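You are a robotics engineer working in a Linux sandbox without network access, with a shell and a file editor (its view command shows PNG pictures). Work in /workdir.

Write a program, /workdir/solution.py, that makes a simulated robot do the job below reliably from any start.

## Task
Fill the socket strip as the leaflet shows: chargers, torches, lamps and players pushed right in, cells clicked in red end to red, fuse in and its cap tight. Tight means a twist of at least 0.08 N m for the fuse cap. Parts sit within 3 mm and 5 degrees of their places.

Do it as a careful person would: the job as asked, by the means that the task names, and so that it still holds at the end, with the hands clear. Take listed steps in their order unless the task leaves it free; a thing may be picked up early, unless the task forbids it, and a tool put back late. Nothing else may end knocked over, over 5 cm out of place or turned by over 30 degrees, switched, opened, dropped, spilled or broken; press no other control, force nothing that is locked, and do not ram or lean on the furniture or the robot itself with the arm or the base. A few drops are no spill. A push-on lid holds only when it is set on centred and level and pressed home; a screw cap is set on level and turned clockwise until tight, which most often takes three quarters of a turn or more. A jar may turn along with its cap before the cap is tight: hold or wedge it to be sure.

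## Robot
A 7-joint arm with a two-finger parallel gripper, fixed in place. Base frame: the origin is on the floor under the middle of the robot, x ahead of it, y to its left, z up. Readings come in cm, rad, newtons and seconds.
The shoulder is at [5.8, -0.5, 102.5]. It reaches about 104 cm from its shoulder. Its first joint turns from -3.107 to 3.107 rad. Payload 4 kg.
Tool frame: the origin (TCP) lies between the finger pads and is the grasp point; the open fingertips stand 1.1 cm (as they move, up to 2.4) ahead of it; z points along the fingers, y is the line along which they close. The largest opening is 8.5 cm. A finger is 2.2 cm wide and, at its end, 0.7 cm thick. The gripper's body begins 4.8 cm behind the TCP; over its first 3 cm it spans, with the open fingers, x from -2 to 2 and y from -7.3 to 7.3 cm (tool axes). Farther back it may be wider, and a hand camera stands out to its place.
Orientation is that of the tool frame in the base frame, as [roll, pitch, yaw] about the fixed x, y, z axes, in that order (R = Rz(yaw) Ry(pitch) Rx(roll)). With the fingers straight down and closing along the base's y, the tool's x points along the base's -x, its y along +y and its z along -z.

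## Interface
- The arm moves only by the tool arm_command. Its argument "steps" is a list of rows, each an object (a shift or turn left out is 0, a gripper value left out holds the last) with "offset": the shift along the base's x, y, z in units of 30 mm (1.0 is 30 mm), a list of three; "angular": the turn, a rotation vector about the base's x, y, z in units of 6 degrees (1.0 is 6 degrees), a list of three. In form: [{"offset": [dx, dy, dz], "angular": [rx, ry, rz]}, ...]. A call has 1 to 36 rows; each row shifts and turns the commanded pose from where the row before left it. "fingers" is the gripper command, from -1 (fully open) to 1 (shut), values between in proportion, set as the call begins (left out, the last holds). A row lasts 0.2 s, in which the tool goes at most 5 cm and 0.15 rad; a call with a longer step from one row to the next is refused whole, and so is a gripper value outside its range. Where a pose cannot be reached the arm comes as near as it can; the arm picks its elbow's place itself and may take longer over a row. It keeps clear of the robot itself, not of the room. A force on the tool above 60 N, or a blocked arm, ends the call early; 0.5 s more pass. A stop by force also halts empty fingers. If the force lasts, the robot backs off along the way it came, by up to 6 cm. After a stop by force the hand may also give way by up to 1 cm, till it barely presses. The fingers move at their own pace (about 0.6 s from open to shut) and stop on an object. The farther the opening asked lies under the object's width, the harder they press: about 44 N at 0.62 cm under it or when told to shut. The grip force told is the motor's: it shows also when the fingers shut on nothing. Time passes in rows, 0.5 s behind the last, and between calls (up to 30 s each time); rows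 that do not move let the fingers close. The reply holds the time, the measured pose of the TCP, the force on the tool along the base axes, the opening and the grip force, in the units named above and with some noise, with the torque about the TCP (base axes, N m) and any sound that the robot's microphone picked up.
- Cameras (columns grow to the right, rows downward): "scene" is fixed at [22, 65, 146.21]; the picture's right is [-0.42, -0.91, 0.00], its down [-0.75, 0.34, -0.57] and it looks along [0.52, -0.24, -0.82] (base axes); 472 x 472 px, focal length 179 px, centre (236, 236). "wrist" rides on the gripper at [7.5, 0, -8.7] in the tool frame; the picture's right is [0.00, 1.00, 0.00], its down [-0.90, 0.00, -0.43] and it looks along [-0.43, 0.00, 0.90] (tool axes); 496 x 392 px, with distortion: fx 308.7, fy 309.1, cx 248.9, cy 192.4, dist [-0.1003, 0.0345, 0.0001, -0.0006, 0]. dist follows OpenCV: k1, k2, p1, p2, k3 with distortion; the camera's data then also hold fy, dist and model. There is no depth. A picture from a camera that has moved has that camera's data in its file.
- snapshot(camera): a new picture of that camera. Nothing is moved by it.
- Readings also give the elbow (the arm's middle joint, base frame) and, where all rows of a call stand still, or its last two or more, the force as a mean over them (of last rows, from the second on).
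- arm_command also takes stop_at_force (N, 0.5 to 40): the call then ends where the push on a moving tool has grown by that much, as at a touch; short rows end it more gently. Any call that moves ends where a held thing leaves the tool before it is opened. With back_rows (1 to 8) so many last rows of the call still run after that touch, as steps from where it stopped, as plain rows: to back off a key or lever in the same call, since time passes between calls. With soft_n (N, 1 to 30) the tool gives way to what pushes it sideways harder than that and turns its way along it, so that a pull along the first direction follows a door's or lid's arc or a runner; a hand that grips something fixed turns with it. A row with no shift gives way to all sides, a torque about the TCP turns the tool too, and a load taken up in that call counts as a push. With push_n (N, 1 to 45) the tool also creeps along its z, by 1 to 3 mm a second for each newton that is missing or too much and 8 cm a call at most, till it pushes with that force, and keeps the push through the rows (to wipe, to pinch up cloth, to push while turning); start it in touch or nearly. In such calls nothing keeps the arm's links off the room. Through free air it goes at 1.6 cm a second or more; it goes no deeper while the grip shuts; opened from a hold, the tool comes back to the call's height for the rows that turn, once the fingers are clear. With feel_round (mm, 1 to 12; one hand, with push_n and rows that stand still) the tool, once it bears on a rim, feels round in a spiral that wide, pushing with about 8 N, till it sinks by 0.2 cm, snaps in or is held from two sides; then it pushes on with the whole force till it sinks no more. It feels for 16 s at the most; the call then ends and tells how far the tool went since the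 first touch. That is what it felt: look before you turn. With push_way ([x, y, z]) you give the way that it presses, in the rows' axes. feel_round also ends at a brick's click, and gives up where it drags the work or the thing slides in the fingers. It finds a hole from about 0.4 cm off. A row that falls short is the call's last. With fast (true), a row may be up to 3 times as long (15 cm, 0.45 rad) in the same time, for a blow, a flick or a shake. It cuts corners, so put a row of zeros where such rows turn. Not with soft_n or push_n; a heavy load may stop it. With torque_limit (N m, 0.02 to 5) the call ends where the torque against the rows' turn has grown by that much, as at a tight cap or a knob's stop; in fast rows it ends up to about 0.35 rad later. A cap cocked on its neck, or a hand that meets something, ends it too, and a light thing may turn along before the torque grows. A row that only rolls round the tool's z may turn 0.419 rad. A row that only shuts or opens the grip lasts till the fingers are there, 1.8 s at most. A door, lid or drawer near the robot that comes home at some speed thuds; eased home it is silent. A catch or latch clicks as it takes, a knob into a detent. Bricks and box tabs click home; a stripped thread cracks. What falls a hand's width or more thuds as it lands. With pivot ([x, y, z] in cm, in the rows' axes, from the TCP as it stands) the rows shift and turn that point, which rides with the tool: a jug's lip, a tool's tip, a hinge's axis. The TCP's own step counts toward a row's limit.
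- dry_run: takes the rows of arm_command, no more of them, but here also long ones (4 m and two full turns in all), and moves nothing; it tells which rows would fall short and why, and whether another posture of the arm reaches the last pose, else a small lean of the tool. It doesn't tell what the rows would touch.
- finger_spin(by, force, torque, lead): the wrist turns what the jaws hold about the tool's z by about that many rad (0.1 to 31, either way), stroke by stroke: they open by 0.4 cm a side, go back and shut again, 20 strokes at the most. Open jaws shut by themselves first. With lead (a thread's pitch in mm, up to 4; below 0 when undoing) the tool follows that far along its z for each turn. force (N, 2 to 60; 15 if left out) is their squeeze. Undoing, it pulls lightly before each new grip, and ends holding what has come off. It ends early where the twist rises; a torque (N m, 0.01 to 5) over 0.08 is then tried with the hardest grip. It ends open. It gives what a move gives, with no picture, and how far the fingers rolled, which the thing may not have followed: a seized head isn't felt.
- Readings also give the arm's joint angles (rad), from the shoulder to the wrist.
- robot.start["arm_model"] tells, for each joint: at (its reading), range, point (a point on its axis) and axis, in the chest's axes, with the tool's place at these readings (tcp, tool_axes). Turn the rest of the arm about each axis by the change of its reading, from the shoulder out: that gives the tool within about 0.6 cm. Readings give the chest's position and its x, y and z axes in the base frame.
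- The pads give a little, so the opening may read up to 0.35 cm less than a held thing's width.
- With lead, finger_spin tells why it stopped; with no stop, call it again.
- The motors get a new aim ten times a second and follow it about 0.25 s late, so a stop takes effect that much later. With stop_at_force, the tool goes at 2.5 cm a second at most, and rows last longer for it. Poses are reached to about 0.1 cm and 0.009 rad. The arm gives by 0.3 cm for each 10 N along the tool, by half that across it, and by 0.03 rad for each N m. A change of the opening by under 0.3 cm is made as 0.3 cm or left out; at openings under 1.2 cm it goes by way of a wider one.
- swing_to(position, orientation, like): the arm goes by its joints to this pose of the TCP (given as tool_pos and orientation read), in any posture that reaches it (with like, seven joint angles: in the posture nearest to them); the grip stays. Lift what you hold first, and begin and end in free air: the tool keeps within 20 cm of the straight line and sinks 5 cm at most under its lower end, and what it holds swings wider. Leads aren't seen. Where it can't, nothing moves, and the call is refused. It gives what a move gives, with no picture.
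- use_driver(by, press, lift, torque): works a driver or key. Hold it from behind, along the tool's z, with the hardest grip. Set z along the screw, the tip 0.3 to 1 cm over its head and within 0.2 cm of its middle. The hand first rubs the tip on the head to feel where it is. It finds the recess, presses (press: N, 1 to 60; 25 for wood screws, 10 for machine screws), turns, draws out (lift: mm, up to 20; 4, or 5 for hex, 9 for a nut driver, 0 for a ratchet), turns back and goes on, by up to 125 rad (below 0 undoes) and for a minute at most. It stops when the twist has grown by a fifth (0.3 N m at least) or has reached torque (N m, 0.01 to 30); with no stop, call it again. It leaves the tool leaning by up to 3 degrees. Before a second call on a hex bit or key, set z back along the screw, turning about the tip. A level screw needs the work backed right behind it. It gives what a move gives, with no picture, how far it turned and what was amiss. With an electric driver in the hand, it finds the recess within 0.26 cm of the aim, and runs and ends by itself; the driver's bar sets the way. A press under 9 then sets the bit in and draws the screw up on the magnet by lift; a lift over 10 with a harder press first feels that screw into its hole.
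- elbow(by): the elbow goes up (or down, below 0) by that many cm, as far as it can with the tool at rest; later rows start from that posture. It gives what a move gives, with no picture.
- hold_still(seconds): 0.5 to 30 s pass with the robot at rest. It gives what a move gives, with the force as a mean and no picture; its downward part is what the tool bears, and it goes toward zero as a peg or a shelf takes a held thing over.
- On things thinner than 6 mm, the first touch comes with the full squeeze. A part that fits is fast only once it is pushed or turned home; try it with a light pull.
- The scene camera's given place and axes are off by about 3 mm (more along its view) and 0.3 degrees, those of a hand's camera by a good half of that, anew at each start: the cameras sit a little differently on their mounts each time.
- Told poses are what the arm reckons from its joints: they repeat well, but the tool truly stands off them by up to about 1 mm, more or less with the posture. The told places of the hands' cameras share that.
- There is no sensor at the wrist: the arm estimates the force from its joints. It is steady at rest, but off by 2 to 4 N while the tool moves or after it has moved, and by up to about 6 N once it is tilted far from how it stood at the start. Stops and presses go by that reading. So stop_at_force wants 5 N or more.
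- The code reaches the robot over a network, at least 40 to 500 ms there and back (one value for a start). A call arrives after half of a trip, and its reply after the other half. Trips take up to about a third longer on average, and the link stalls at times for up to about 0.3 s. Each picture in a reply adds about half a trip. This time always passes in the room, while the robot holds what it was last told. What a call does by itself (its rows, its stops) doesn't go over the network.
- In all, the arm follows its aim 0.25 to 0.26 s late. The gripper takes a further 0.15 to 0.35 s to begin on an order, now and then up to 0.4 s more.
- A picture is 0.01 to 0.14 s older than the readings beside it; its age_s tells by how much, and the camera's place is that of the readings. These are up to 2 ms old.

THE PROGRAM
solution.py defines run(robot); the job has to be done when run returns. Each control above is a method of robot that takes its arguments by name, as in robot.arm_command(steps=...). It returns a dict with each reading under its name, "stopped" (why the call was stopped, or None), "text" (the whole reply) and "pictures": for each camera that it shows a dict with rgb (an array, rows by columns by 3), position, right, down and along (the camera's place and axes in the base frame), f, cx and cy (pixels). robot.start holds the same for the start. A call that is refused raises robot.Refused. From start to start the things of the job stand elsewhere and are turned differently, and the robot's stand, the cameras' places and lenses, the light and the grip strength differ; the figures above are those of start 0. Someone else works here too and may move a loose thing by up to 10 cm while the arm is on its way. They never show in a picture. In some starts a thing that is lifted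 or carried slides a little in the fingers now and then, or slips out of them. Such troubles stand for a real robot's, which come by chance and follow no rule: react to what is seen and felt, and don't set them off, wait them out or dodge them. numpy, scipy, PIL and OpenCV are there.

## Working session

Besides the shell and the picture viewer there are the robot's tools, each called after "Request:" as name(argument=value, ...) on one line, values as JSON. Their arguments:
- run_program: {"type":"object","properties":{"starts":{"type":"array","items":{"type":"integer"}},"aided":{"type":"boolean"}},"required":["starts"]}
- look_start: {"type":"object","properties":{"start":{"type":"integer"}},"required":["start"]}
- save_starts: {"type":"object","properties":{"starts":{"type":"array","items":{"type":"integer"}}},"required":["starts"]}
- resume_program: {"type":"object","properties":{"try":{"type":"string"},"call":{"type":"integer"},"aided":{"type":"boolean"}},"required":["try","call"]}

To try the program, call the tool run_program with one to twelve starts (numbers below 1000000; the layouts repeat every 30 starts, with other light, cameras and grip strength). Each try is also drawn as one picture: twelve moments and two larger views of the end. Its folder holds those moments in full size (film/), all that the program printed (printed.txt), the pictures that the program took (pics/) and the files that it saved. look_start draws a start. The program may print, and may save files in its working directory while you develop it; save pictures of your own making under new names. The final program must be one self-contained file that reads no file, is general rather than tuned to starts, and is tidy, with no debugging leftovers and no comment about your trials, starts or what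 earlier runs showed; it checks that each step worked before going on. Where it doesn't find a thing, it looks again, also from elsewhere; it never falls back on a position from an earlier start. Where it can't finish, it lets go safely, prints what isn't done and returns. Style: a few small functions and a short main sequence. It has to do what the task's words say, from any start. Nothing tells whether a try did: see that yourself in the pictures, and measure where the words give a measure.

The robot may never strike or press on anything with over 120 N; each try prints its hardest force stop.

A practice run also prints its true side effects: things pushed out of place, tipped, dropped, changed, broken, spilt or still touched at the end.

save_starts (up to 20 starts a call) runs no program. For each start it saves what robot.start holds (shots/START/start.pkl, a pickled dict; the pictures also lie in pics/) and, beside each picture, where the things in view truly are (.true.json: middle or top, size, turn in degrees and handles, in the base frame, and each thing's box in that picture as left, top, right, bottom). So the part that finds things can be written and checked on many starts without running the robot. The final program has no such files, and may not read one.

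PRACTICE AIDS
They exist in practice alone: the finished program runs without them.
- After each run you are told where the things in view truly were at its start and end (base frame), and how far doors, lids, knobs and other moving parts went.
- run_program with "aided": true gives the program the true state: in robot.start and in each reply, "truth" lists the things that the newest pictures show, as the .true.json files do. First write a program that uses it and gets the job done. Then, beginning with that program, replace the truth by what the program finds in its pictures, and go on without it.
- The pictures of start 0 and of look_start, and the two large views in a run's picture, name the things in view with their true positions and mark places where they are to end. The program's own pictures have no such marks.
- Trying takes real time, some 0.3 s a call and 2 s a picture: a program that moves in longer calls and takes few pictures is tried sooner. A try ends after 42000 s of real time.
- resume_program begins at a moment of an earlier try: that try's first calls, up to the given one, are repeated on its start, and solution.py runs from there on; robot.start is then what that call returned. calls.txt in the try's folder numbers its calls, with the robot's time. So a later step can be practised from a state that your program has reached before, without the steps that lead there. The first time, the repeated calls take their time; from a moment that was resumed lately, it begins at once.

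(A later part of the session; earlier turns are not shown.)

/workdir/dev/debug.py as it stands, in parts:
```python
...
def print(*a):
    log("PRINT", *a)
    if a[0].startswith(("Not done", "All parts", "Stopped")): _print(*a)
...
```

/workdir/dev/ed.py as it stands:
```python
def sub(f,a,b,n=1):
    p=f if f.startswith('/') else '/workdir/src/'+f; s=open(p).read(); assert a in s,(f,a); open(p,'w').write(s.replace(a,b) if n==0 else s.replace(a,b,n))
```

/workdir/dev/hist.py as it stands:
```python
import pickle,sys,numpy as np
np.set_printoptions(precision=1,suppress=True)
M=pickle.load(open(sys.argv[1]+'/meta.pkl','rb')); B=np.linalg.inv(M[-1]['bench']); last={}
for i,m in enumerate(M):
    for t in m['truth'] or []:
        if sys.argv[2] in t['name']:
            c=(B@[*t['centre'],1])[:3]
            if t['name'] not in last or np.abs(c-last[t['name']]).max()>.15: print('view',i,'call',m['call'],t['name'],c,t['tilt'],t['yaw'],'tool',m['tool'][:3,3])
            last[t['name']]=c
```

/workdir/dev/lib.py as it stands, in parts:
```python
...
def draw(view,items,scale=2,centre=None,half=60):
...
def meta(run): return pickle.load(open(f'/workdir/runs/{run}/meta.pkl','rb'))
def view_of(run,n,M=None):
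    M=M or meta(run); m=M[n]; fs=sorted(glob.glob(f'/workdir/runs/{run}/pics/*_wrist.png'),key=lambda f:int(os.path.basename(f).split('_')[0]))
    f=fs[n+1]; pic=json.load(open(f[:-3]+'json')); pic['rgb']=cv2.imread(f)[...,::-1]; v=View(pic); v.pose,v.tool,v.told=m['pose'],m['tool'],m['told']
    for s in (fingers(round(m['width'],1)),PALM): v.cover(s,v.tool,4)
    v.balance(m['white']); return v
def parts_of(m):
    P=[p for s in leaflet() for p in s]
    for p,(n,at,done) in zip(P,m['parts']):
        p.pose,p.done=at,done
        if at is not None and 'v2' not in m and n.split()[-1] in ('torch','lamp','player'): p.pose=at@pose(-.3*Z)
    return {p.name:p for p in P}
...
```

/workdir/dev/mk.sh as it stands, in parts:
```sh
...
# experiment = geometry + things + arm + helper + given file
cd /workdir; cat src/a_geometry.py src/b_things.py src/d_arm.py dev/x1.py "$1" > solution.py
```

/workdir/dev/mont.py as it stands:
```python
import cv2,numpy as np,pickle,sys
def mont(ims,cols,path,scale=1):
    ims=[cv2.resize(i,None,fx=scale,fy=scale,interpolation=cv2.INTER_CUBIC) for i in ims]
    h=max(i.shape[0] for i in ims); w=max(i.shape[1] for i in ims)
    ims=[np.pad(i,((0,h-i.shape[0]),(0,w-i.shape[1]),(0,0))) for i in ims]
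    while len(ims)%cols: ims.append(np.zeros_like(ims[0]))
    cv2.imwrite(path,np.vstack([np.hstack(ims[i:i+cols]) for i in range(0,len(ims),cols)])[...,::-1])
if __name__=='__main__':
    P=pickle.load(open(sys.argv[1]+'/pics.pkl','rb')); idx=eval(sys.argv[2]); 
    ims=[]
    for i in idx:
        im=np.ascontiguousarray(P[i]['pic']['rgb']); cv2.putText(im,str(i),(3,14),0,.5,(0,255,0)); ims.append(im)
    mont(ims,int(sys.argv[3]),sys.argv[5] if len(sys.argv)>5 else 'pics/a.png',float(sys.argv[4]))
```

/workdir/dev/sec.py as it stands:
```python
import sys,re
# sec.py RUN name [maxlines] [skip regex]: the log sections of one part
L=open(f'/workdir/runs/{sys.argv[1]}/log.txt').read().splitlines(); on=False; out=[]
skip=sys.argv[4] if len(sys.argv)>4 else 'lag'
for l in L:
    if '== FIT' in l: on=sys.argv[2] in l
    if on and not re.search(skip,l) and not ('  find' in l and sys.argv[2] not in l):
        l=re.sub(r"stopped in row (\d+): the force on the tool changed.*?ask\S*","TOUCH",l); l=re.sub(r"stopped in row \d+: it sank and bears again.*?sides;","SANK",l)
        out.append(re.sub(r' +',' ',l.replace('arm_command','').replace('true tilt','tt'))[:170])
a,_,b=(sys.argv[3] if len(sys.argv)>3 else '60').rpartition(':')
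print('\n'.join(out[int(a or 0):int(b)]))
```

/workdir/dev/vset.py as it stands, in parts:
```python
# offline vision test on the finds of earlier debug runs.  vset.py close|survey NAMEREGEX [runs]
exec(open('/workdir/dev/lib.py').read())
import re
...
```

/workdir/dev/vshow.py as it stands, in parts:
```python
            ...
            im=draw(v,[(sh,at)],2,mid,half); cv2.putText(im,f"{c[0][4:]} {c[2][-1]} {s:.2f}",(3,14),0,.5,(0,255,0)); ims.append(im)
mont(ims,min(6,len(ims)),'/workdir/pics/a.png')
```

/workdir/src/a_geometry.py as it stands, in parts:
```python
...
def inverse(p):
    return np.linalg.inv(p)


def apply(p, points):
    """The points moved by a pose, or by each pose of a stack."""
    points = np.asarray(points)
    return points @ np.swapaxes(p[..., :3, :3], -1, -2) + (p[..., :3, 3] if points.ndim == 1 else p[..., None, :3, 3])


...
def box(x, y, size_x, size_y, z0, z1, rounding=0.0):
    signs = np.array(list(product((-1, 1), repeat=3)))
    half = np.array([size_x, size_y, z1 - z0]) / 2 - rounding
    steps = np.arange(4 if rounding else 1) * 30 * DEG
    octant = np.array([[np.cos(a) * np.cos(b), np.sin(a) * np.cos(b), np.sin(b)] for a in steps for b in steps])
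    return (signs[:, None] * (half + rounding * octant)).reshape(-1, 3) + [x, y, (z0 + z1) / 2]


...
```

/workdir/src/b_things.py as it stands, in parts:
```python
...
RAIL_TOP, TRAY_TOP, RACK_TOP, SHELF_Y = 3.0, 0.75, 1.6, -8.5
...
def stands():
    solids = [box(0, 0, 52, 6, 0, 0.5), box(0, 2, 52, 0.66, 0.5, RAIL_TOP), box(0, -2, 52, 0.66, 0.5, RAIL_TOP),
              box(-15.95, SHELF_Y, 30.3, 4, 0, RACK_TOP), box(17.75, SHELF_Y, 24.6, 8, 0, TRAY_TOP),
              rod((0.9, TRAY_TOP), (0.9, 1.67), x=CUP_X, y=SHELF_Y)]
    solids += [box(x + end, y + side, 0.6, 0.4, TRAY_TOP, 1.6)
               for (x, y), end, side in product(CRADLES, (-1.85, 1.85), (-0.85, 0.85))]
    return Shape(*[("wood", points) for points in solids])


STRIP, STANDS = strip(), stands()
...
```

View /workdir/runs/023_start2/film.png

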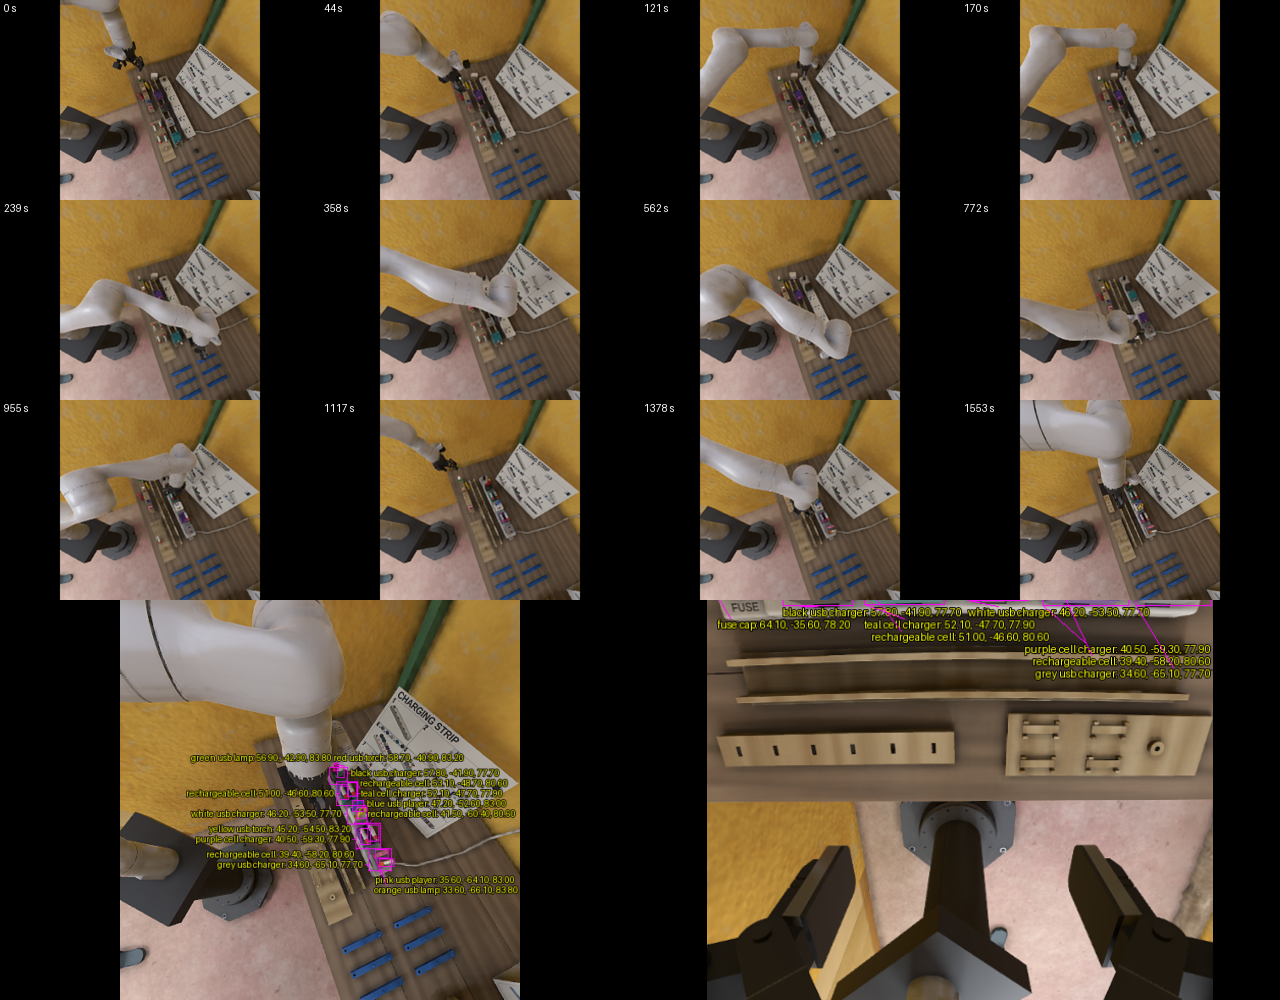

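```bash
cd /workdir && sed -n '/== FIT fuse #/,/== FIT black/p' runs/023_start2/log.txt | grep -v glimpse | sed 's/  */ /g' | cut -c1-200 | awk '/tap/{n++; if(n>12 && n%5) next} {print}' | head -90
```

```text
 32 == FIT fuse #13 view 6
 32 == SURVEY #13
 88 find fuse 0.77 at [24.36 -8.51 2.05] tilt 0 err [-0.07 -0.03 -0.05] true tilt 0 views [15, 16]
 88 plan [24.37 -8.52 5. ] lean 0 slant -0 yaw 60 w 0.6 askew 0 -> goal 0.5s
 93 in_view 0.61 fuse at [24.36 -8.51 2.05] tilt 0 err [-0.07 -0.03 -0.05] true tilt 0 view 17
 99 lower True off [0.01 0.02 0.02] 0.2 F -2.5 J [-1.24 0.9 0.22 1.37 -0.22 0.9 0.2 ]
 102 hold 0.46 best 0.46 at 0.0 w 0.63 at [24.37 -8.46 4.57] tilt 0 err [-0.06 0.02 -0.03] true tilt 0 view 18
 109 hold 0.44 best 0.44 at 0.1 w 0.63 at [-22.34 9.45 7.44] tilt 0 err [-0.1 -0.01 0.04] true tilt 0 view 19
 109 put [-22.33 9.51 7.36] lean 0 slant 0 yaw 60
 113 lower False off [-0.07 0.06 1.45] 0.2 F -0.9 J [-0.47 1.12 0.26 0.72 -0.25 1.32 -0.66]
 116 tap [-22.45 9.29] z 8.80 F 2.2
 119 tap [-22.2 9.72] z 8.80 F 6.2
 122 tap [-22.33 9.51] z 8.80 F 4.9
 125 tap [-22.44 9.71] z 8.80 F 4.3
 128 tap [-22.09 9.51] z 8.80 F 3.0
 131 tap [-22.56 9.5 ] z 8.82 F 5.7
 134 tap [-22.22 9.3 ] z 8.78 F 4.9
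 137 tap [-22.08 9.94] z 8.80 F 1.3
 140 tap [-22.58 9.07] z 8.81 F 3.1
 143 tap [-22.31 9.93] z 8.79 F 2.7
 146 tap [-21.97 9.73] z 8.80 F 3.3
 149 tap [-22.69 9.28] z 8.80 F 1.6
 158 tap [-21.98 9.31] z 8.79 F 3.0
 173 tap [-22.55 9.92] z 8.77 F 0.6
 194 press 8.53/-2 8.39/-1 8.17/0 8.17/4 8.17/7 8.17/9 8.17/13 end 8.57/-1 
 194 PRINT fuse: it did not go down into its place
 196 hold 0.41 best 0.44 at 0.3 w 0.63 at [-22.29 9.44 7.95] tilt 0 err [-0.12 -0.09 -0.05] true tilt 4 view 20
 196 put [-22.33 9.51 7.36] lean 0 slant 0 yaw 60
 201 lower False off [0.01 0.03 1.4 ] 0.2 F 1.1 J [-0.47 1.12 0.25 0.71 -0.23 1.33 -0.67]
 204 tap [-22.45 9.29] z 8.27 F -2.3
 224 press 8.07/-2 7.88/-2 7.64/-1 7.60/2 7.49/4 7.26/4 7.26/8 7.26/11 7.25/14 end 7.26/-1 
 228 in_view 0.38 fuse at [-22.33 9.5 4.4 ] tilt 0 err [-0.08 0.04 0. ] true tilt 0 view 21
 228 == FIT fuse cap #130 view 21
 239 find fuse cap 0.88 at [32.78 9.04 1.1 ] tilt 0 err [-0.05 0.05 -0. ] true tilt 0 views [22, 23]
 239 plan [32.63 8.8 2.98] lean 10 slant 0 yaw 60 w 2.6 askew 0 -> goal 0.3s
 243 in_view 0.69 fuse cap at [32.78 9.04 1.1 ] tilt 0 err [-0.05 0.05 -0. ] true tilt 0 view 24
 248 lower True off [-0. 0.09 0.08] 0.4 F -0.7 J [-1.27 1.29 0.22 0.52 -0.23 1.17 0.07]
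 251 hold 0.68 best 0.68 at -0.1 w 2.57 at [32.73 9.02 3.1 ] tilt 0 err [0.03 0.03 0.01] true tilt 0 view 25
 259 hold 0.50 best 0.50 at -0.2 w 2.57 at [-22.39 9.55 8.41] tilt 0 err [-0.07 0.02 -0.29] true tilt 2 view 26
 259 put [-22.14 9.39 7.33] lean 10 slant 0 yaw 150
 265 lower True off [-0.01 -0.04 -0.02] 0.4 F -2.7 J [-0.67 1.04 -0.15 0.97 0.01 1.02 0.86]
 265 #149 arm_command z 7.05 F [13.1, -10.3, 3.1] Tz 0.01 w 2.57 {'went': [-0.05, 0.0, -0.03]}
 298 PRINT fuse cap: it slipped out of the fingers
 298 PRINT fuse cap: it slipped out of the fingers
 299 #156 arm_command z 6.28 F [-1.1, 0.5, -1.9] Tz -2.04 w 2.21 stopped in row 3: the arm was blocked (hand on something outside); the 
 303 == FIT fuse cap #157 view 26
 303 == SURVEY #157
 303 #158 arm_command z 5.57 F [-2.3, -0.9, -5.3] Tz 0.06 w 8.51 stopped in row 7: the arm was blocked (hand on something outside); the 
 305 PRINT fuse cap: the arm was stopped on its way (stopped in row 7: the arm was blocked (hand on something outside); the commanded pose is now the measured one)
 306 #160 arm_command z 5.68 F [1.0, -1.4, -3.9] Tz 0.45 w 8.48 stopped in row 8: the arm was blocked (hand on something outside); the 
 310 == FIT fuse cap #161 view 26
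 310 == SURVEY #161
 310 #162 arm_command z 5.68 F [-1.0, -1.5, -1.4] Tz 0.09 w 8.51 stopped in row 7: the arm was blocked (hand on something outside); the 
 312 PRINT fuse cap: the arm was stopped on its way (stopped in row 7: the arm was blocked (hand on something outside); the commanded pose is now the measured one)
 316 == FIT fuse cap #165 view 26
 316 == SURVEY #165
 365 find fuse cap 0.91 at [-22.32 9.51 5.49] tilt 1 err [-0.07 0.05 0.09] true tilt 0 views [35, 36]
 365 plan [-22.31 9.53 7.4 ] lean 1 slant -0 yaw 105 w 2.6 askew 0 -> goal 0.3s
 368 in_view 0.69 fuse cap at [-22.32 9.51 5.49] tilt 1 err [-0.07 0.05 0.09] true tilt 0 view 37
 374 lower True off [ 0.08 0. -0.03] 0.4 F -0.5 J [-0.48 1.14 0.24 0.73 -0.23 1.3 0.13]
 377 hold 0.71 best 0.71 at 0.0 w 2.64 at [-22.35 9.54 5.5 ] tilt 1 err [-0.11 0.08 0.1 ] true tilt 0 view 38
 379 hold 0.70 best 0.70 at 0.1 w 2.64 at [-22.38 9.51 5.51] tilt 1 err [-0.13 0.05 0.11] true tilt 0 view 39
 379 put [-22.32 9.49 7.29] lean 0 slant 0 yaw 135
 382 lower False off [-0.01 -0.02 0.13] 0.4 F -2.9 J [-0.51 1.13 0.14 0.74 -0.14 1.28 0.61]
 382 #199 arm_command z 7.39 F [8.3, 6.1, 5.3] Tz 0.21 w 2.64 {'went': [-0.03, 0.0, -0.03]}
 412 #205 arm_command z 6.45 F [-0.9, -3.3, -1.0] Tz 0.0 w 2.57 stopped in row 4: the torque grew by the amount asked; the commanded p 
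 473 #225 arm_command z 7.02 F [-1.7, -0.5, -1.3] Tz 0.04 w 2.61 stopped in row 19: the torque grew by the amount asked; the commanded 
 485 #229 arm_command z 6.96 F [-1.9, -2.2, -0.4] Tz -0.05 w 2.61 stopped in row 17: the torque grew by the amount asked; the commanded 
 496 #233 arm_command z 7.06 F [0.3, -1.2, 0.5] Tz -0.14 w 2.64 stopped in row 4: the torque grew by the amount asked; the commanded p 
 502 in_view 0.72 fuse cap at [-22.33 9.5 5.38] tilt 0 err [-0.08 0.04 0.19] true tilt 0 view 40
 502 == FIT black charger #237 view 40
```

```bash
cd /workdir && for s in 6 8 9; do echo "--- $s"; sed -n '/== FIT fuse #/,/== FIT .* charger/p' runs/023_start$s/log.txt | grep -vE "glimpse|FIT|find|SURVEY|plan|elbow" | sed 's/  */ /g; s/ J \[.*//; s/arm_command//; s/the commanded.*//' | cut -c1-150 ; done; sed -n 145,158p runs/023_start2/calls.txt | cut -c1-250
```

```text
--- 6
 90 in_view 0.58 fuse at [24.43 -8.45 2.06] tilt 0 err [-0.03 0.17 -0.04] true tilt 0 view 17
 96 lower True off [-0.06 -0. -0.11] 0.4 F 0.7
 99 hold 0.51 best 0.51 at 0.0 w 0.65 at [24.49 -8.45 4.52] tilt 0 err [0.02 0.18 0.01] true tilt 0 view 18
 107 hold 0.42 best 0.42 at 0.2 w 0.65 at [-22.27 9.52 7.37] tilt 0 err [-0.05 0.08 -0.02] true tilt 1 view 19
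 107 put [-22.13 9.85 7.49] lean 10 slant 0 yaw 60
 111 lower False off [-0.04 -0.02 1.44] 0.4 F -0.6
 114 tap [-22.25 9.63] z 8.46 F -1.1
 117 tap [-22. 10.06] z 8.97 F 8.5
 120 tap [-22.13 9.85] z 8.97 F 5.5
 123 tap [-22.25 9.63] z 8.50 F 0.5
 135 press 8.28/-0 8.01/0 7.82/1 7.59/1 7.47/3 7.47/7 7.47/10 7.47/12 7.47/15 end 7.60/0 
 139 in_view 0.42 fuse at [-22.33 9.5 4.4 ] tilt 0 err [-0.04 0.14 0. ] true tilt 0 view 20
 154 in_view 0.71 fuse cap at [ 34.89 -11.35 1.1 ] tilt 0 err [0.02 0.17 0. ] true tilt 0 view 23
 160 lower True off [0.04 0.03 0.01] 0.4 F 1.3
 163 hold 0.69 best 0.69 at -0.1 w 2.56 at [ 34.87 -11.39 3.11] tilt 0 err [0.08 0.19 0.01] true tilt 0 view 24
 172 hold 0.64 best 0.64 at 0.0 w 2.56 at [-22.37 9.46 8.41] tilt 0 err [-0.15 0.17 0.02] true tilt 0 view 25
 172 put [-22.54 9.62 7.37] lean 10 slant 0 yaw 150
 178 lower True off [-0.03 0.08 0.32] 0.3 F 5.1
 178 #88  z 7.40 F [0.3, 1.0, 8.2] Tz 0.17 w 2.56 {'went': [-0.15, -0.02, -0.3]}
 273 #114  z 6.49 F [-0.3, 0.6, 0.1] Tz 0.22 w 2.56 stopped in row 3: the torque grew by the amount asked; 
 303 #126  z 6.92 F [-0.4, 1.5, -0.1] Tz 0.01 w 2.6 stopped in row 2: the torque grew by the amount asked; 
 308 #130  z 7.09 F [-0.1, 0.4, -0.6] Tz -0.06 w 2.64 stopped in row 3: the torque grew by the amount asked; 
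 314 in_view 0.66 fuse cap at [-22.33 9.5 5.38] tilt 0 err [-0.04 0.14 0.29] true tilt 0 view 26
--- 8
 88 in_view 0.58 fuse at [24.35 -8.44 2.05] tilt 0 err [-0.06 -0. -0.05] true tilt 0 view 17
 93 lower True off [ 0.02 0.02 -0.09] 0.3 F 1.1
 96 hold 0.48 best 0.48 at 0.0 w 0.63 at [24.37 -8.41 4.61] tilt 0 err [-0.03 0.03 0.01] true tilt 1 view 18
 103 hold 0.35 best 0.37 at 1.4 w 0.63 at [-22.35 9.52 7.4 ] tilt 0 err [ 0. -0.01 0.01] true tilt 1 view 19
 103 put [-22.31 9.53 7.28] lean 0 slant 0 yaw 60
 108 lower True off [-0.04 -0.02 0.11] 0.2 F 1.1
 112 in_view 0.39 fuse at [-22.33 9.5 4.4 ] tilt 0 err [ 0.03 -0.04 0. ] true tilt 0 view 20
 139 in_view 0.66 fuse cap at [ 28.44 -14.15 1.29] tilt 91 err [-0.07 0.09 -0.01] true tilt 90 view 23
 145 lower True off [-0. -0.01 0.04] 0.2 F 0.8
 148 hold 0.66 best 0.66 at 0.0 w 2.55 at [ 28.42 -14.18 3.81] tilt 91 err [-0.16 -0.02 0.01] true tilt 90 view 24
 158 hold 0.72 best 0.72 at 0.1 w 2.55 at [ 34.77 -11.21 3.12] tilt 0 err [-0.04 -0.02 0.12] true tilt 1 view 25
 158 put [33.91 -9.67 2.77] lean 50 slant 0 yaw -60
 162 lower True off [ 0.04 -0.04 0.12] 0.1 F 3.3
 179 in_view 0.71 fuse cap at [ 34.82 -11.18 1.15] tilt 1 err [0.02 0.01 0.05] true tilt 0 view 28
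 184 lower True off [-0.03 -0. 0. ] 0.3 F 0.1
 187 hold 0.68 best 0.68 at 0.0 w 2.62 at [ 34.8 -11.15 3.18] tilt 1 err [0. 0.03 0.08] true tilt 0 view 29
 198 hold 0.71 best 0.71 at -0.1 w 2.62 at [-22.34 9.6 8.42] tilt 0 err [-0.06 -0.01 0.02] true tilt 1 view 30
 198 put [-22.3 9.47 7.3 ] lean 0 slant 0 yaw 135
 203 lower True off [-0.01 -0.05 0.08] 0.4 F 0.9
 203 #96  z 7.37 F [0.1, -0.1, 1.8] Tz 0.36 w 2.62 stopped in row 3: it sank and bears again, or is held from two sides; {'went': [-0.01, -0.01, 0.0]}
 312 #130  z 6.96 F [-1.3, -1.3, 0.9] Tz 0.02 w 2.62 stopped in row 2: the torque grew by the amount asked; 
 317 #134  z 6.97 F [-1.7, -0.7, 0.1] Tz -0.06 w 2.55 stopped in row 4: the torque grew by the amount asked; 
 323 in_view 0.68 fuse cap at [-22.33 9.5 5.38] tilt 0 err [-0.05 0.03 0.29] true tilt 0 view 31
--- 9
 88 in_view 0.59 fuse at [24.38 -8.5 2.07] tilt 0 err [ 0.05 -0.02 -0.03] true tilt 0 view 17
 94 lower True off [ 0.01 0.01 -0.08] 0.1 F 2.3
 97 hold 0.48 best 0.48 at 0.0 w 0.65 at [24.46 -8.44 4.66] tilt 0 err [0.13 0.05 0.06] true tilt 1 view 18
 104 hold 0.42 best 0.42 at -0.1 w 0.65 at [-22.18 9.48 7.46] tilt 0 err [0.1 0.08 0.06] true tilt 1 view 19
 104 put [-22.23 9.87 7.39] lean 10 slant 0 yaw 75
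 109 lower True off [-0.01 0.03 0.06] 0.2 F 0.7
 113 in_view 0.53 fuse at [-22.33 9.5 4.4 ] tilt 0 err [0.02 0.03 0. ] true tilt 0 view 20
 127 in_view 0.67 fuse cap at [29.67 6.91 1.08] tilt 0 err [ 0.05 0.05 -0.02] true tilt 0 view 23
 133 lower True off [-0.03 0. -0.01] 0.1 F 2.1
 135 hold 0.68 best 0.68 at -0.1 w 2.64 at [29.67 6.93 3.04] tilt 0 err [ 0.11 0.14 -0.06] true tilt 0 view 24
 143 hold 0.64 best 0.64 at -0.2 w 2.64 at [-22.3 9.6 8.52] tilt 0 err [-0.02 0.06 0.02] true tilt 0 view 25
 143 put [-22.32 9.5 7.29] lean 0 slant 0 yaw 150
 148 lower True off [0.01 0.05 0.27] 0.2 F 3.5
 148 #70  z 7.26 F [-0.2, -1.4, 8.2] Tz -0.05 w 2.6 {'went': [-0.12, 0.08, -0.29]}
 261 #104  z 6.22 F [-0.6, -2.1, 0.9] Tz 0.11 w 2.6 stopped in row 3: the torque grew by the amount asked; 
 266 #108  z 6.86 F [-1.2, -1.1, 1.5] Tz 0.03 w 2.57 stopped in row 3: the torque grew by the amount asked; 
 272 in_view 0.65 fuse cap at [-22.33 9.5 5.38] tilt 0 err [0.02 0.03 0.29] true tilt 0 view 26
145 259.4 s arm_command
146 259.6 s snapshot
147 261.0 s arm_command
148 264.6 s arm_command
149 282.1 s arm_command
150 283.0 s arm_command
151 290.3 s arm_command
152 292.0 s arm_command
153 296.5 s arm_command
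154 298.0 s arm_command
155 299.4 s arm_command
156 301.3 s arm_command
157 303.0 s arm_command
158 305.1 s arm_command
```

```bash
cd /workdir && ls runs/023_start2; awk '$2>108 && $2<117' runs/023_start2/calls.txt; python dev/sec.py 023_start2 "yellow" 0:30 "lag|glimpse" | sed 's/ J \[.*//' ; python dev/sec.py 023_start6 "grey" 0:110 "lag|glimpse|tap|SURVEY|in_view" | sed 's/ J \[.*//' | cut -c1-140
```

```text
calls.txt
film
film.png
log.txt
meta.pkl
pics
printed.txt
solution.py
44 108.9 s arm_command
45 109.1 s snapshot
46 110.5 s arm_command
47 113.3 s arm_command
48 114.8 s arm_command
49 116.3 s arm_command
1322 == FIT yellow torch #713 view 140
1332 find yellow torch 0.82 at [-22.69 -4.67 0.78] tilt 85 err [-0.02 0.01 -0.02] tt 85 views [141, 142]
1332 plan [-22.56 -4.66 2.26] lean 5 slant -5 yaw 92 w 6.9 askew 8 -> [ 36.6 -13. 1.05 -100.84 41.77 100.84] 1.6s
1337 in_view 0.62 yellow torch at [-22.69 -4.67 0.78] tilt 85 err [-0.02 0.01 -0.02] tt 85 view 143
1343 lower True off [-0. -0.03 -0. ] 0.2 F -3.1
1345 PRINT yellow torch: the fingers closed to 6.17 cm, not 6.9 cm
1350 == FIT yellow torch #727 view 143
1350 == SURVEY #727
1385 find yellow torch 0.80 at [-22.56 -4.55 0.83] tilt 84 err [-0.03 -0. 0.03] tt 85 views [152, 153]
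1385 plan [-22.4 -4.77 2.28] lean 11 slant -6 yaw 92 w 6.9 askew 0 -> [ 36.6 -13. 1.05 -100.84 41.77 100.84] 1.3s
1392 in_view 0.68 yellow torch at [-22.56 -4.55 0.83] tilt 84 err [-0.03 -0. 0.03] tt 85 view 154
1398 lower True off [ 0.06 0.08 -0.06] 0.3 F -2.7
1401 hold 0.54 best 0.54 at 0.0 w 6.86 at [-22.55 -4.51 4.91] tilt 84 err [-0.02 0.03 0.01] tt 85 view 155
1409 hold 0.63 best 0.63 at -0.1 w 6.86 at [ 34.72 -11.03 3.39] tilt 90 err [-0.04 -0.02 -0.01] tt 91 view 156
1409 put [ 34.67 -11.33 2.44] lean 10 slant -0 yaw 45
1414 lower True off [-0.03 0.03 0.19] 0.6 F 0.5
1418 == FIT yellow torch #764 view 156
1424 find yellow torch 0.87 at [ 34.89 -11.09 1.04] tilt 89 err [0.06 0.14 0.24] tt 85 views [157, 158]
1424 plan [ 33.88 -10.12 2.94] lean 39 slant 1 yaw -43 w 2.0 askew 0 -> [-23.61 -8.5 1.6 0. 0. 0. ] 1.4s
1430 #770 elbow z 5.93 F [-1.3, -2.8, -0.3] Tz -0.18 w 8.51 {'out of reach, approached as far as the arm can': 'row 1'}
1434 in_view 0.68 yellow torch at [ 34.89 -11.09 1.04] tilt 89 err [0.06 0.14 0.24] tt 85 view 159
1440 lower True off [ 0.05 0.04 -0.06] 0.3 F 0.4
1443 hold 0.54 best 0.59 at 0.5 w 2.01 at [ 34.94 -10.98 3.02] tilt 88 err [-0.03 0.11 0.22] tt 85 view 160
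1451 hold 0.51 best 0.51 at -0.2 w 2.01 at [-23.5 -8.32 6.62] tilt 0 err [0.23 0.11 0.02] tt 3 view 161
1451 put [-21.76 -8.5 5.6 ] lean 50 slant -0 yaw 0
1455 lower False off [0.06 0. 0.95] 0.3 F -2.5
1458 tap [-22.01 -8.5 ] z 6.56 F 5.6
1461 tap [-21.51 -8.5 ] z 6.57 F 6.6
1464 tap [-21.76 -8.5 ] z 6.59 F 7.6
1467 tap [-21.63 -8.3 ] z 6.58 F 3.5
 471 == FIT grey charger #223 view 50
 477 find grey charger 0.84 at [10.5 0.06 3.65] tilt 0 err [ 0.05 0.21 -0.05] tt 0 views [51, 52]
 477 plan [10.5 -0.13 5.84] lean 10 slant 0 yaw 90 w 5.2 askew 0 -> goal 0.1s
 486 lower True off [-0.05 0.02 -0.02] 0.3 F 0.3
 490 hold 0.64 best 0.64 at 0.0 w 5.21 at [10.45 0.05 7.22] tilt 1 err [-0. 0.21 0.02] tt 0 view 54
 490 #236 z 12.58 F [-1.0, 0.2, 0.3] Tz 0.19 w 2.39 stopped in row 8: the held thing left the tool; the commanded pose is 
 492 PRINT grey charger: the arm was stopped on its way (stopped in row 8: the held thing left the tool; the commanded pose is now the measu
 492 PRINT grey charger: it slipped out of the fingers
 973 == FIT grey charger #485 view 125
 981 find grey charger 0.82 at [23.76 0.32 5.03] tilt 135 err [ 0.08 0.1 -0.07] tt 135 views [126, 127]
 981 plan [23.74 -0.94 5.17] lean 25 slant -1 yaw 89 w 5.2 askew 0 -> [ 35.26 -11.66 2.4 -84.92 -35.18 35.18] 1.3s
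 994 lower True off [-0. 0.04 0.07] 0.3 F 2.0
 997 hold 0.55 best 0.55 at 0.0 w 5.24 at [23.82 0.29 8.09] tilt 135 err [ 0.07 0.01 -0.11] tt 135 view 129
1004 hold 0.58 best 0.58 at 0.1 w 5.24 at [ 34.84 -11.29 4.43] tilt 90 err [-0.1 0.16 0.03] tt 90 view 130
1004 put [ 34.26 -10.66 3.34] lean 20 slant -0 yaw -45
1009 lower False off [0.13 0.01 0.76] 0.5 F 1.2
1013 == FIT grey charger #505 view 130
1023 find grey charger 0.57 at [ 35.08 -11.17 3.08] tilt 88 err [0.01 0.27 0.38] tt 84 views [131, 132]
1023 plan [33.94 -9.99 4.06] lean 28 slant -2 yaw 136 w 5.2 askew 0 -> [-5. -0.17 3. 0. 0. 90. ] 1.3s
1035 lower True off [-0.01 -0.04 -0.05] 0.4 F 1.7
1038 hold 0.61 best 0.61 at -0.1 w 5.24 at [ 35.08 -11.2 4.96] tilt 88 err [-0.14 0.24 0.36] tt 79 view 134
1045 hold 0.65 best 0.65 at 0.1 w 5.24 at [-5.02 -0.23 7.68] tilt 0 err [0.36 0.08 0.18] tt 9 view 135
1045 put [-4. -0.17 5.33] lean 60 slant 0 yaw 180
1051 lower False off [-0.05 -0.04 0.65] 0.2 F 2.6
1125 press 5.91/6 5.91/9 5.91/14 end 6.33/0 
1125 PRINT grey charger: it did not go down into its place
1128 hold 0.63 best 0.63 at 0.1 w 5.21 at [-4.92 -0.19 8.12] tilt 0 err [0.39 0.05 0.22] tt 9 view 136
1128 put [-4. -0.17 5.33] lean 60 slant 0 yaw 180
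1134 lower False off [-0.01 0.05 0.6 ] 0.3 F 4.4
1202 press 5.89/7 5.89/10 5.89/15 end 6.22/0 
1202 PRINT grey charger: it did not go down into its place
1205 hold 0.64 best 0.64 at 0.1 w 5.21 at [-5.03 -0.18 8.08] tilt 0 err [0.35 0.13 0.18] tt 8 view 137
1205 put [-4. -0.17 5.33] lean 60 slant 0 yaw 180
1212 lower False off [0.01 0.04 0.56] 0.5 F 3.2
1280 press 5.85/9 5.85/11 5.85/15 end 6.21/0 
1280 PRINT grey charger: it did not go down into its place
1286 == FIT grey charger #679 view 137
1331 find grey charger 0.81 at [-4.94 0.11 3.66] tilt 1 err [ 0.01 0.13 -0.04] tt 0 views [146, 147]
1331 plan [-4.67 0.16 6.29] lean 10 slant -1 yaw -180 w 5.2 askew 0 -> goal 0.0s
1345 lower True off [-0. -0.02 -0. ] 0.4 F 1.4
1348 hold 0.64 best 0.64 at 0.2 w 5.21 at [-4.9 0.14 7.65] tilt 1 err [-0.01 0.09 -0.05] tt 0 view 149
1354 hold 0.64 best 0.64 at 0.1 w 5.21 at [19.43 9.63 8.66] tilt 0 err [0. 0.09 0.06] tt 1 view 150
1354 put [19.37 9.23 7.33] lean 10 slant 0 yaw 90
1360 lower False off [ 0.04 -0.03 0.91] 0.1 F -0.2
1365 #718 z 7.39 F [-8.2, -5.5, 18.4] Tz 0.22 w 5.21 {'heard': 'snap'}
1368 press 8.24/5 8.02/8 7.91/12 7.76/16 7.39/18 end 7.39/1 snap
```

```bash
cd /workdir && cat > dev/pv.py <<'E'
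# pv.py RUN "views" part [half] : crops round a part with its believed outline (pose taken from the NEXT view's meta with +1)
exec(open('/workdir/dev/lib.py').read())
run,ns,name=sys.argv[1],eval(sys.argv[2]),sys.argv[3]; M=meta(run); half=int(sys.argv[4]) if len(sys.argv)>4 else 90; ims=[]
for n in ns:
    v=view_of(run,n,M); m=M[n]; p=parts_of(M[min(max(ns)+1,len(M)-1)] if len(sys.argv)>5 else m)[name]
    at=m['tool']@m['in_hand'] if m['held']==name else p.pose
    im=draw(v,[(p.kind.shape,at)],2,apply(at,p.kind.shape.middle),half); cv2.putText(im,str(n),(3,14),0,.5,(0,255,0)); ims.append(im)
mont(ims,4,'pics/a.png')
E
python dev/pv.py 023_start6 "[130,131,132,133]" "grey charger" 100
```

```text
(no output)
```

View /workdir/pics/a.png

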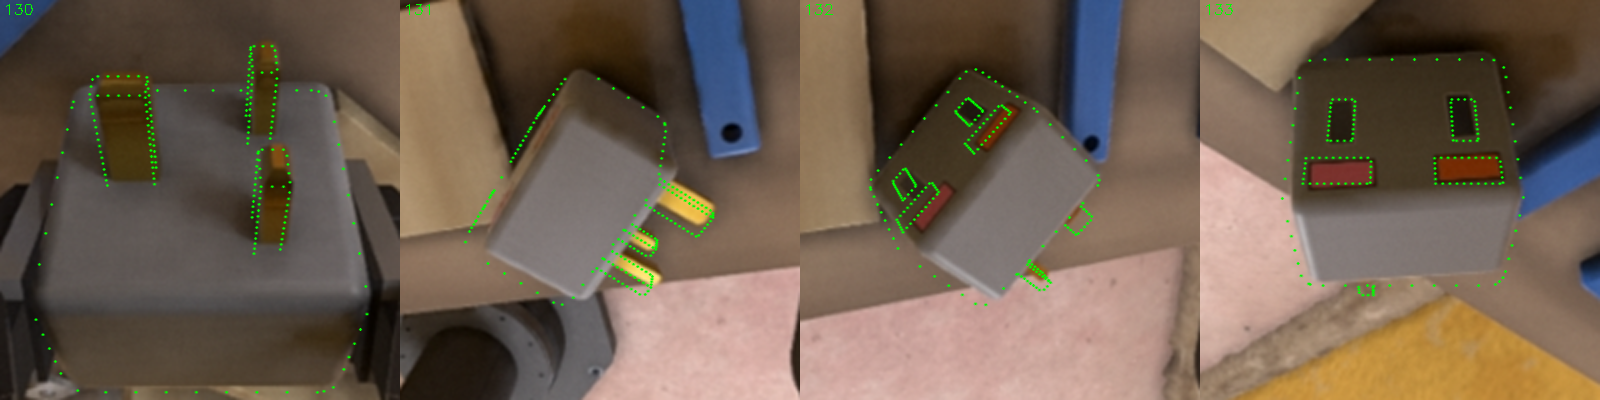

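```bash
cd /workdir && cat > dev/t6.py <<'E'
exec(open('/workdir/dev/lib.py').read())
M=meta('023_start6')
for n in (126,131,147):
    m=M[n]; print(n,[(t['name'][:10],apply(inverse(m['bench']),t['centre']).round(1).tolist(),t.get('tilt')) for t in m['truth'] if apply(inverse(m['bench']),t['centre'])[0]>24])
ims=[]
for n in range(60,150):
    m=M[n]; q=apply(inverse(m['pose']),np.array([35,-11,0.]))
    if q[2]>0 and abs(q[0]/q[2])<.6 and abs(q[1]/q[2])<.4: ims.append(n)
print(ims)
out=[]
for n in ims[:3]+ims[-9:][::2]:
    im=draw(view_of('023_start6',n,M),[],2,[35,-11,0],80); cv2.putText(im,str(n),(3,14),0,.5,(0,255,0)); out.append(im)
mont(out,4,'pics/a.png')
E
python dev/t6.py
```

```text
126 []
131 [('grey usb c', [35.1, -11.4, 2.7], 84)]
147 []
[60, 61, 62, 67, 68, 69, 70, 71, 72, 73, 74, 75, 76, 91, 92, 93, 107, 108, 109, 114, 115, 116, 117, 118, 119, 127, 130, 131, 132, 133, 134, 143, 144, 145]
```

View /workdir/pics/a.png

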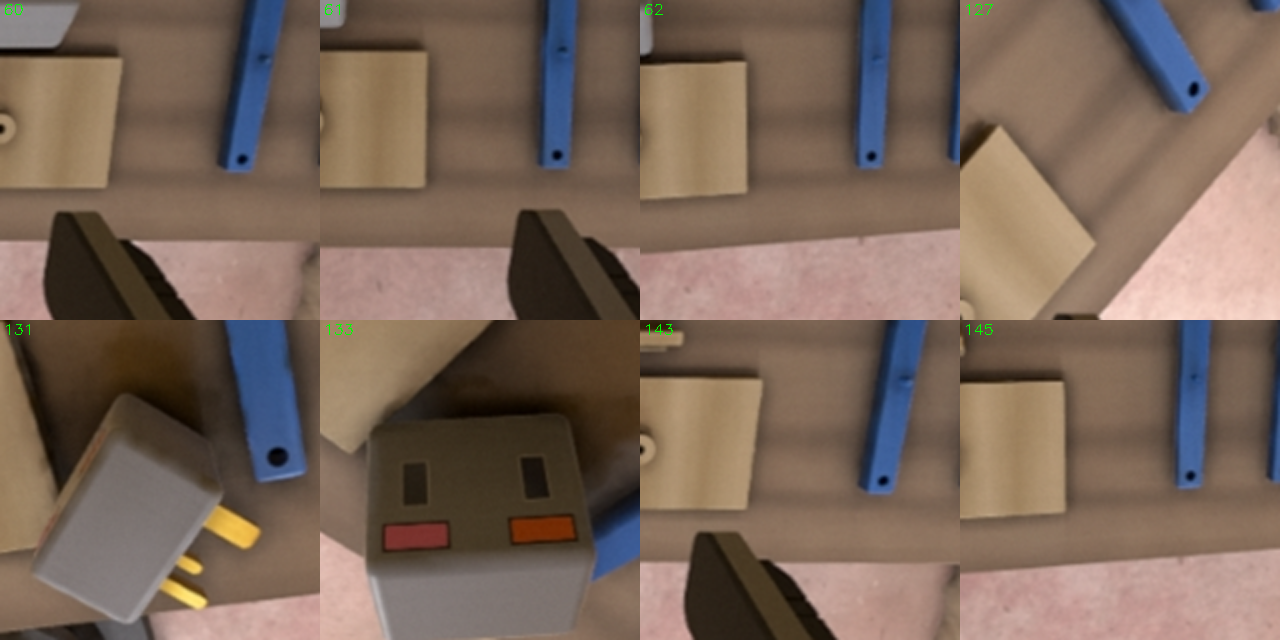

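```bash
cd /workdir && cat > dev/t6.py <<'E'
exec(open('/workdir/dev/lib.py').read())
out=[]
for run in ('023_start6','023_start9'):
    M=meta(run)
    for n,c in ((14,[28,-7,0]),(11,[3,-7,0]),(7,[-28,-5,0])):
        out.append(draw(view_of(run,n,M),[(STANDS,np.eye(4))],3,c,85))
mont(out,3,'pics/a.png')
E
python dev/t6.py
```

```text
(no output)
```

View /workdir/pics/a.png

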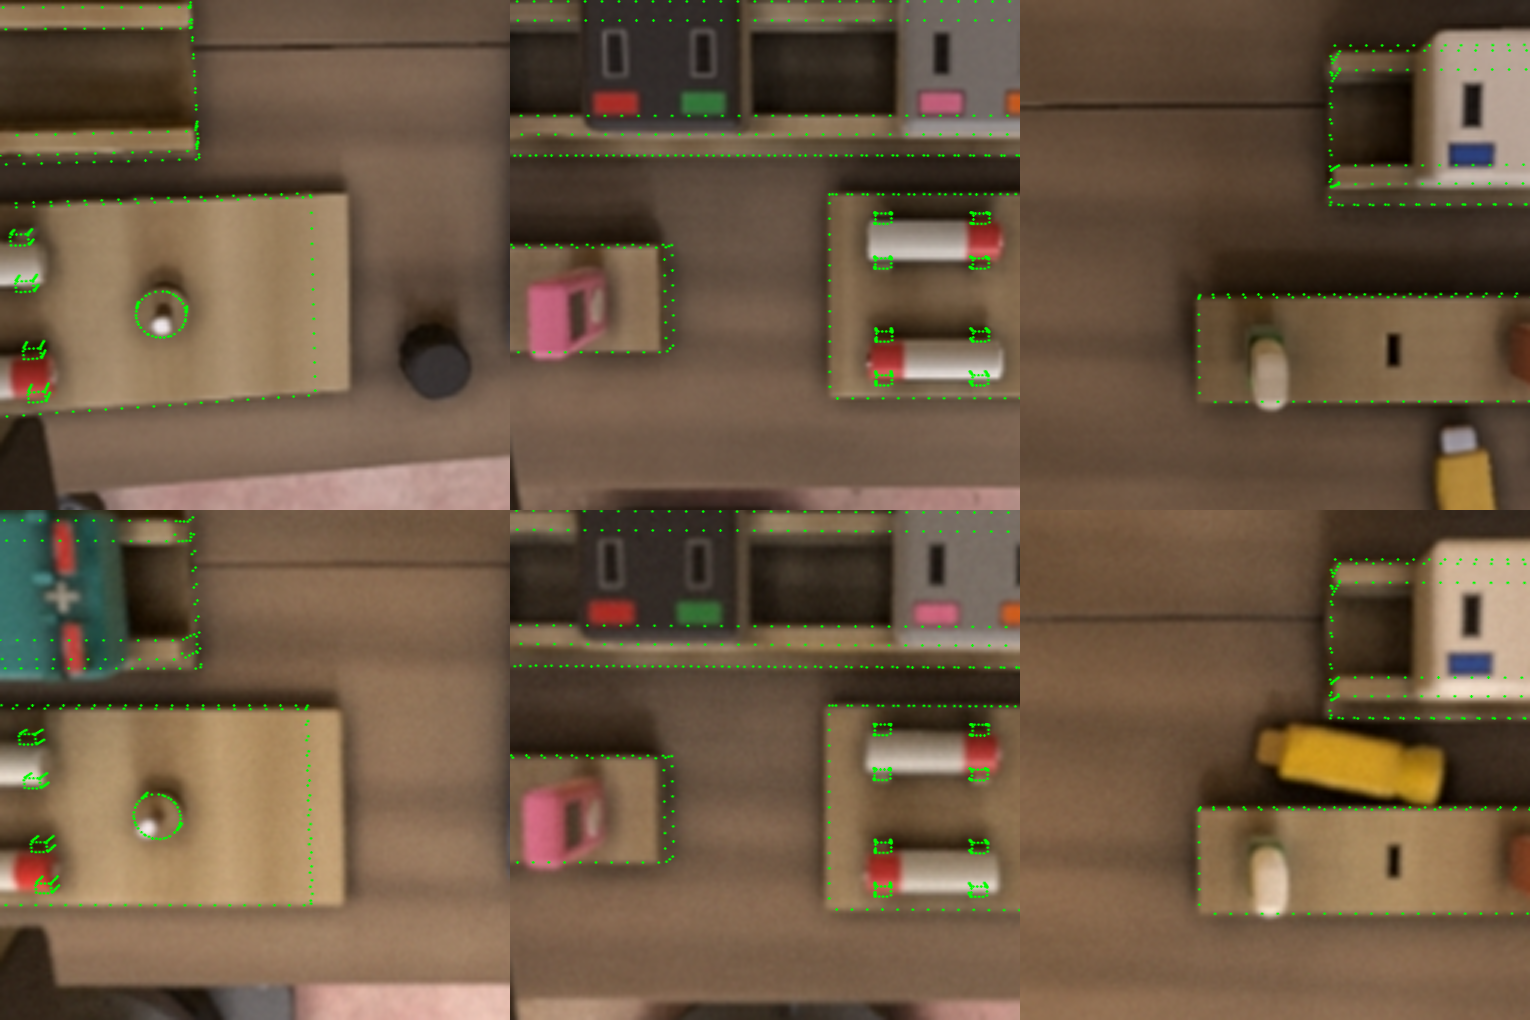

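```bash
cd /workdir && python - <<'E'
exec(open('/workdir/dev/ed.py').read())
sub('b_things.py','box(-15.95, SHELF_Y, 30.3, 4, 0, RACK_TOP), box(17.75, SHELF_Y, 24.6, 8, 0, TRAY_TOP)','box(-16.1, SHELF_Y, 30, 4, 0, RACK_TOP), box(18.45, SHELF_Y, 26, 8, 0, TRAY_TOP)')
E
awk '$1>=1975 && $1<2330' runs/023_start6/log.txt | grep -vE "tap|SURVEY" | sed 's/  */ /g; s/ J \[.*//; s/true tilt/tt/' | cut -c1-150 | head -70; python dev/hist.py runs/023_start6 orange
```

```text
1984 find orange lamp 0.71 at [-18.29 -14.83 0.94] tilt 90 err [-0.2 0.06 -0.06] tt 90 views [224, 225]
1984 MAKE ROOM
1992 find yellow torch 0.84 at [-20.38 -15.18 0.62] tilt 90 err [0.05 0.06 0.01] tt 90 views [226, 227]
1992 PRINT orange lamp: there is no way to take it
1996 == FIT yellow torch #1091 view 227
2020 glimpse orange lamp 0.76 at [-18.28 -14.86 0.95] tilt 90 err [-0.18 0.03 -0.05] tt 90 views [234, 235]
2020 glimpse yellow torch 0.86 at [-20.48 -15.16 0.6 ] tilt 90 err [-0.05 0.09 -0. ] tt 90 views [234, 235]
2032 find yellow torch 0.86 at [-20.43 -15.18 0.56] tilt 91 err [-0. 0.07 -0.05] tt 90 views [236, 237]
2032 MAKE ROOM
2040 find orange lamp 0.77 at [-18.29 -14.83 0.96] tilt 90 err [-0.19 0.06 -0.04] tt 90 views [238, 239]
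2040 plan [-16.87 -17.83 3.12] lean 19 slant -19 yaw 103 w 1.0 askew 0 -> goal 0.0s
2045 in_view 0.67 orange lamp at [-18.29 -14.83 0.96] tilt 90 err [-0.19 0.06 -0.04] tt 90 view 240
2051 lower True off [0.06 0.03 0. ] 0.2 F 0.7
2054 hold 0.52 best 0.52 at 0.0 w 1.01 at [-18.26 -14.79 3.92] tilt 90 err [-0.09 0.02 -0.18] tt 94 view 241
2062 hold 0.48 best 0.48 at 0.0 w 1.01 at [35.36 -6.16 3.1 ] tilt 90 err [-0.06 0.12 -0.2 ] tt 95 view 242
2062 put [34.11 -9.34 3.28] lean 19 slant -19 yaw 58
2066 lower True off [-0.01 -0.01 0.07] 0.3 F 0.6
2070 == FIT yellow torch #1132 view 242
2081 find yellow torch 0.93 at [-20.39 -15.19 0.58] tilt 90 err [ 0.04 0.06 -0.02] tt 90 views [243, 244]
2081 plan [-20.3 -16.59 2.81] lean 1 slant 1 yaw 96 w 2.1 askew 0 -> [-35.55 0.1 1.05 0. 90. 0. ] 0.8s
2085 in_view 0.72 yellow torch at [-20.39 -15.19 0.58] tilt 90 err [ 0.04 0.06 -0.02] tt 90 view 245
2091 lower True off [-0.05 0.08 0.02] 0.3 F 1.0
2094 hold 0.63 best 0.63 at 0.0 w 1.99 at [-20.38 -15.11 2.67] tilt 90 err [-0.09 0.13 -0.03] tt 90 view 246
2099 hold 0.58 best 0.58 at 0.0 w 1.99 at [-33.09 0.18 3.09] tilt 90 err [-0.13 0.09 0.09] tt 90 view 247
2099 put [-31.66 0.1 3.29] lean 0 slant 0 yaw -180
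2103 lower True off [ 0.04 -0.03 0.05] 0.3 F -0.4
2107 == FIT yellow torch #1152 view 247
2113 find yellow torch 0.91 at [-32.99 0.12 0.92] tilt 88 err [-0.1 0.1 0.12] tt 85 views [248, 249]
2113 plan [-31.38 0.11 3.1 ] lean 38 slant -0 yaw 180 w 2.0 askew 0 -> [-3.61 -8.5 1.6 0. 0. 0. ] 0.7s
2118 in_view 0.75 yellow torch at [-32.99 0.12 0.92] tilt 88 err [-0.1 0.1 0.12] tt 85 view 250
2124 lower True off [ 0.01 -0.02 0. ] 0.2 F 0.7
2127 hold 0.53 best 0.55 at 0.4 w 1.99 at [-32.97 0.11 2.98] tilt 88 err [-0.08 0.09 0.18] tt 85 view 251
2131 hold 0.47 best 0.47 at -0.1 w 1.99 at [-3.56 -8.59 6.67] tilt 0 err [-0.17 0.06 -0.03] tt 3 view 252
2131 put [-5.74 -8.5 5.84] lean 50 slant 0 yaw 180
2136 lower False off [ 0.03 -0.02 0.89] 0.3 F 2.1
2154 press 6.09/2 5.88/2 5.87/8 5.86/11 5.86/15 end 5.92/2 
2159 == FIT yellow torch #1185 view 252
2167 find yellow torch 0.75 at [-3.66 -8.48 4.12] tilt 1 err [-0.06 0.1 -0.08] tt 0 views [253, 254]
2167 plan [-3.69 -8.79 8.97] lean 9 slant 0 yaw 91 w 2.1 askew 0 -> goal 0.1s
2171 in_view 0.52 yellow torch at [-3.66 -8.48 4.12] tilt 1 err [-0.06 0.1 -0.08] tt 0 view 255
2177 lower True off [-0.01 0.05 0.02] 0.3 F 0.4
2180 hold 0.47 best 0.47 at 0.0 w 2.07 at [-3.66 -8.44 6.61] tilt 1 err [-0.06 0.13 0.01] tt 1 view 256
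2184 hold 0.53 best 0.53 at 0.0 w 2.07 at [ 4.46 9.51 12.62] tilt 0 err [-0.05 0.05 0.02] tt 1 view 257
2184 put [ 4.37 9.16 15. ] lean 10 slant 0 yaw 90
2189 lower False off [-0. 0.08 0.81] 0.2 F 2.0
2209 #1216 arm_command z 14.83 F [-0.7, -1.5, 22.3] Tz 0.3 w 2.07 {'heard': 'snap'}
2212 press 15.65/10 15.50/12 15.44/17 15.36/21 14.83/22 end 14.85/0 snap
2216 in_view 0.46 yellow torch at [ 4.37 9.5 10.15] tilt 0 err [-0.14 0.18 -0.05] tt 1 view 258
2216 == FIT orange lamp #1221 view 258
2226 find orange lamp 0.79 at [35.03 -5.95 0.97] tilt 91 err [ 0.1 0.12 -0.03] tt 90 views [259, 260]
2226 plan [33.66 -9.96 3.02] lean 41 slant 6 yaw -116 w 1.0 askew 8 -> goal 0.5s
2237 in_view 0.68 orange lamp at [35.03 -5.95 0.97] tilt 91 err [ 0.1 0.12 -0.03] tt 90 view 261
2242 lower False off [ 0.08 -0. 1.26] 0.3 F 1.1
2244 lower False off [ 0.07 -0.06 1.26] 0.5 F 1.4
2244 PRINT orange lamp: the fingers met something on their way down
2247 == FIT orange lamp #1236 view 261
2277 glimpse orange lamp 0.79 at [35.02 -5.78 0.94] tilt 91 err [ 0.09 0.14 -0.06] tt 90 views [268, 269]
2284 find orange lamp 0.88 at [35. -5.7 1.02] tilt 91 err [0.07 0.22 0.02] tt 90 views [270, 271]
2284 MAKE ROOM
2284 PRINT orange lamp: there is no way to take it
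2288 == FIT orange lamp #1261 view 271
2316 glimpse orange lamp 0.80 at [35. -5.74 1.03] tilt 91 err [0.07 0.18 0.03] tt 90 views [278, 279]
2323 find orange lamp 0.88 at [35.01 -5.71 1.05] tilt 91 err [0.08 0.21 0.05] tt 90 views [280, 281]
2323 MAKE ROOM
2323 PRINT orange lamp: there is no way to take it
2327 == FIT orange lamp #1285 view 281
view 0 call 2 orange usb lamp [-18.6  -8.6   4.7] 0 -45.0 tool [ 0.  -6.  34.9]
view 37 call 181 orange usb lamp [-18.1 -14.9   1. ] 90 -33.0 tool [-29.9  -8.5  26. ]
view 241 call 1124 orange usb lamp [-18.2 -14.8   4.1] 94 -32.0 tool [-16.8 -17.8   6.1]
view 242 call 1127 orange usb lamp [35.4 -6.3  3.3] 95 -77.0 tool [34.3 -9.3  5.3]
view 243 call 1135 orange usb lamp [34.9 -6.1  1. ] 90 -75.0 tool [-17.6 -16.6   8.6]
```

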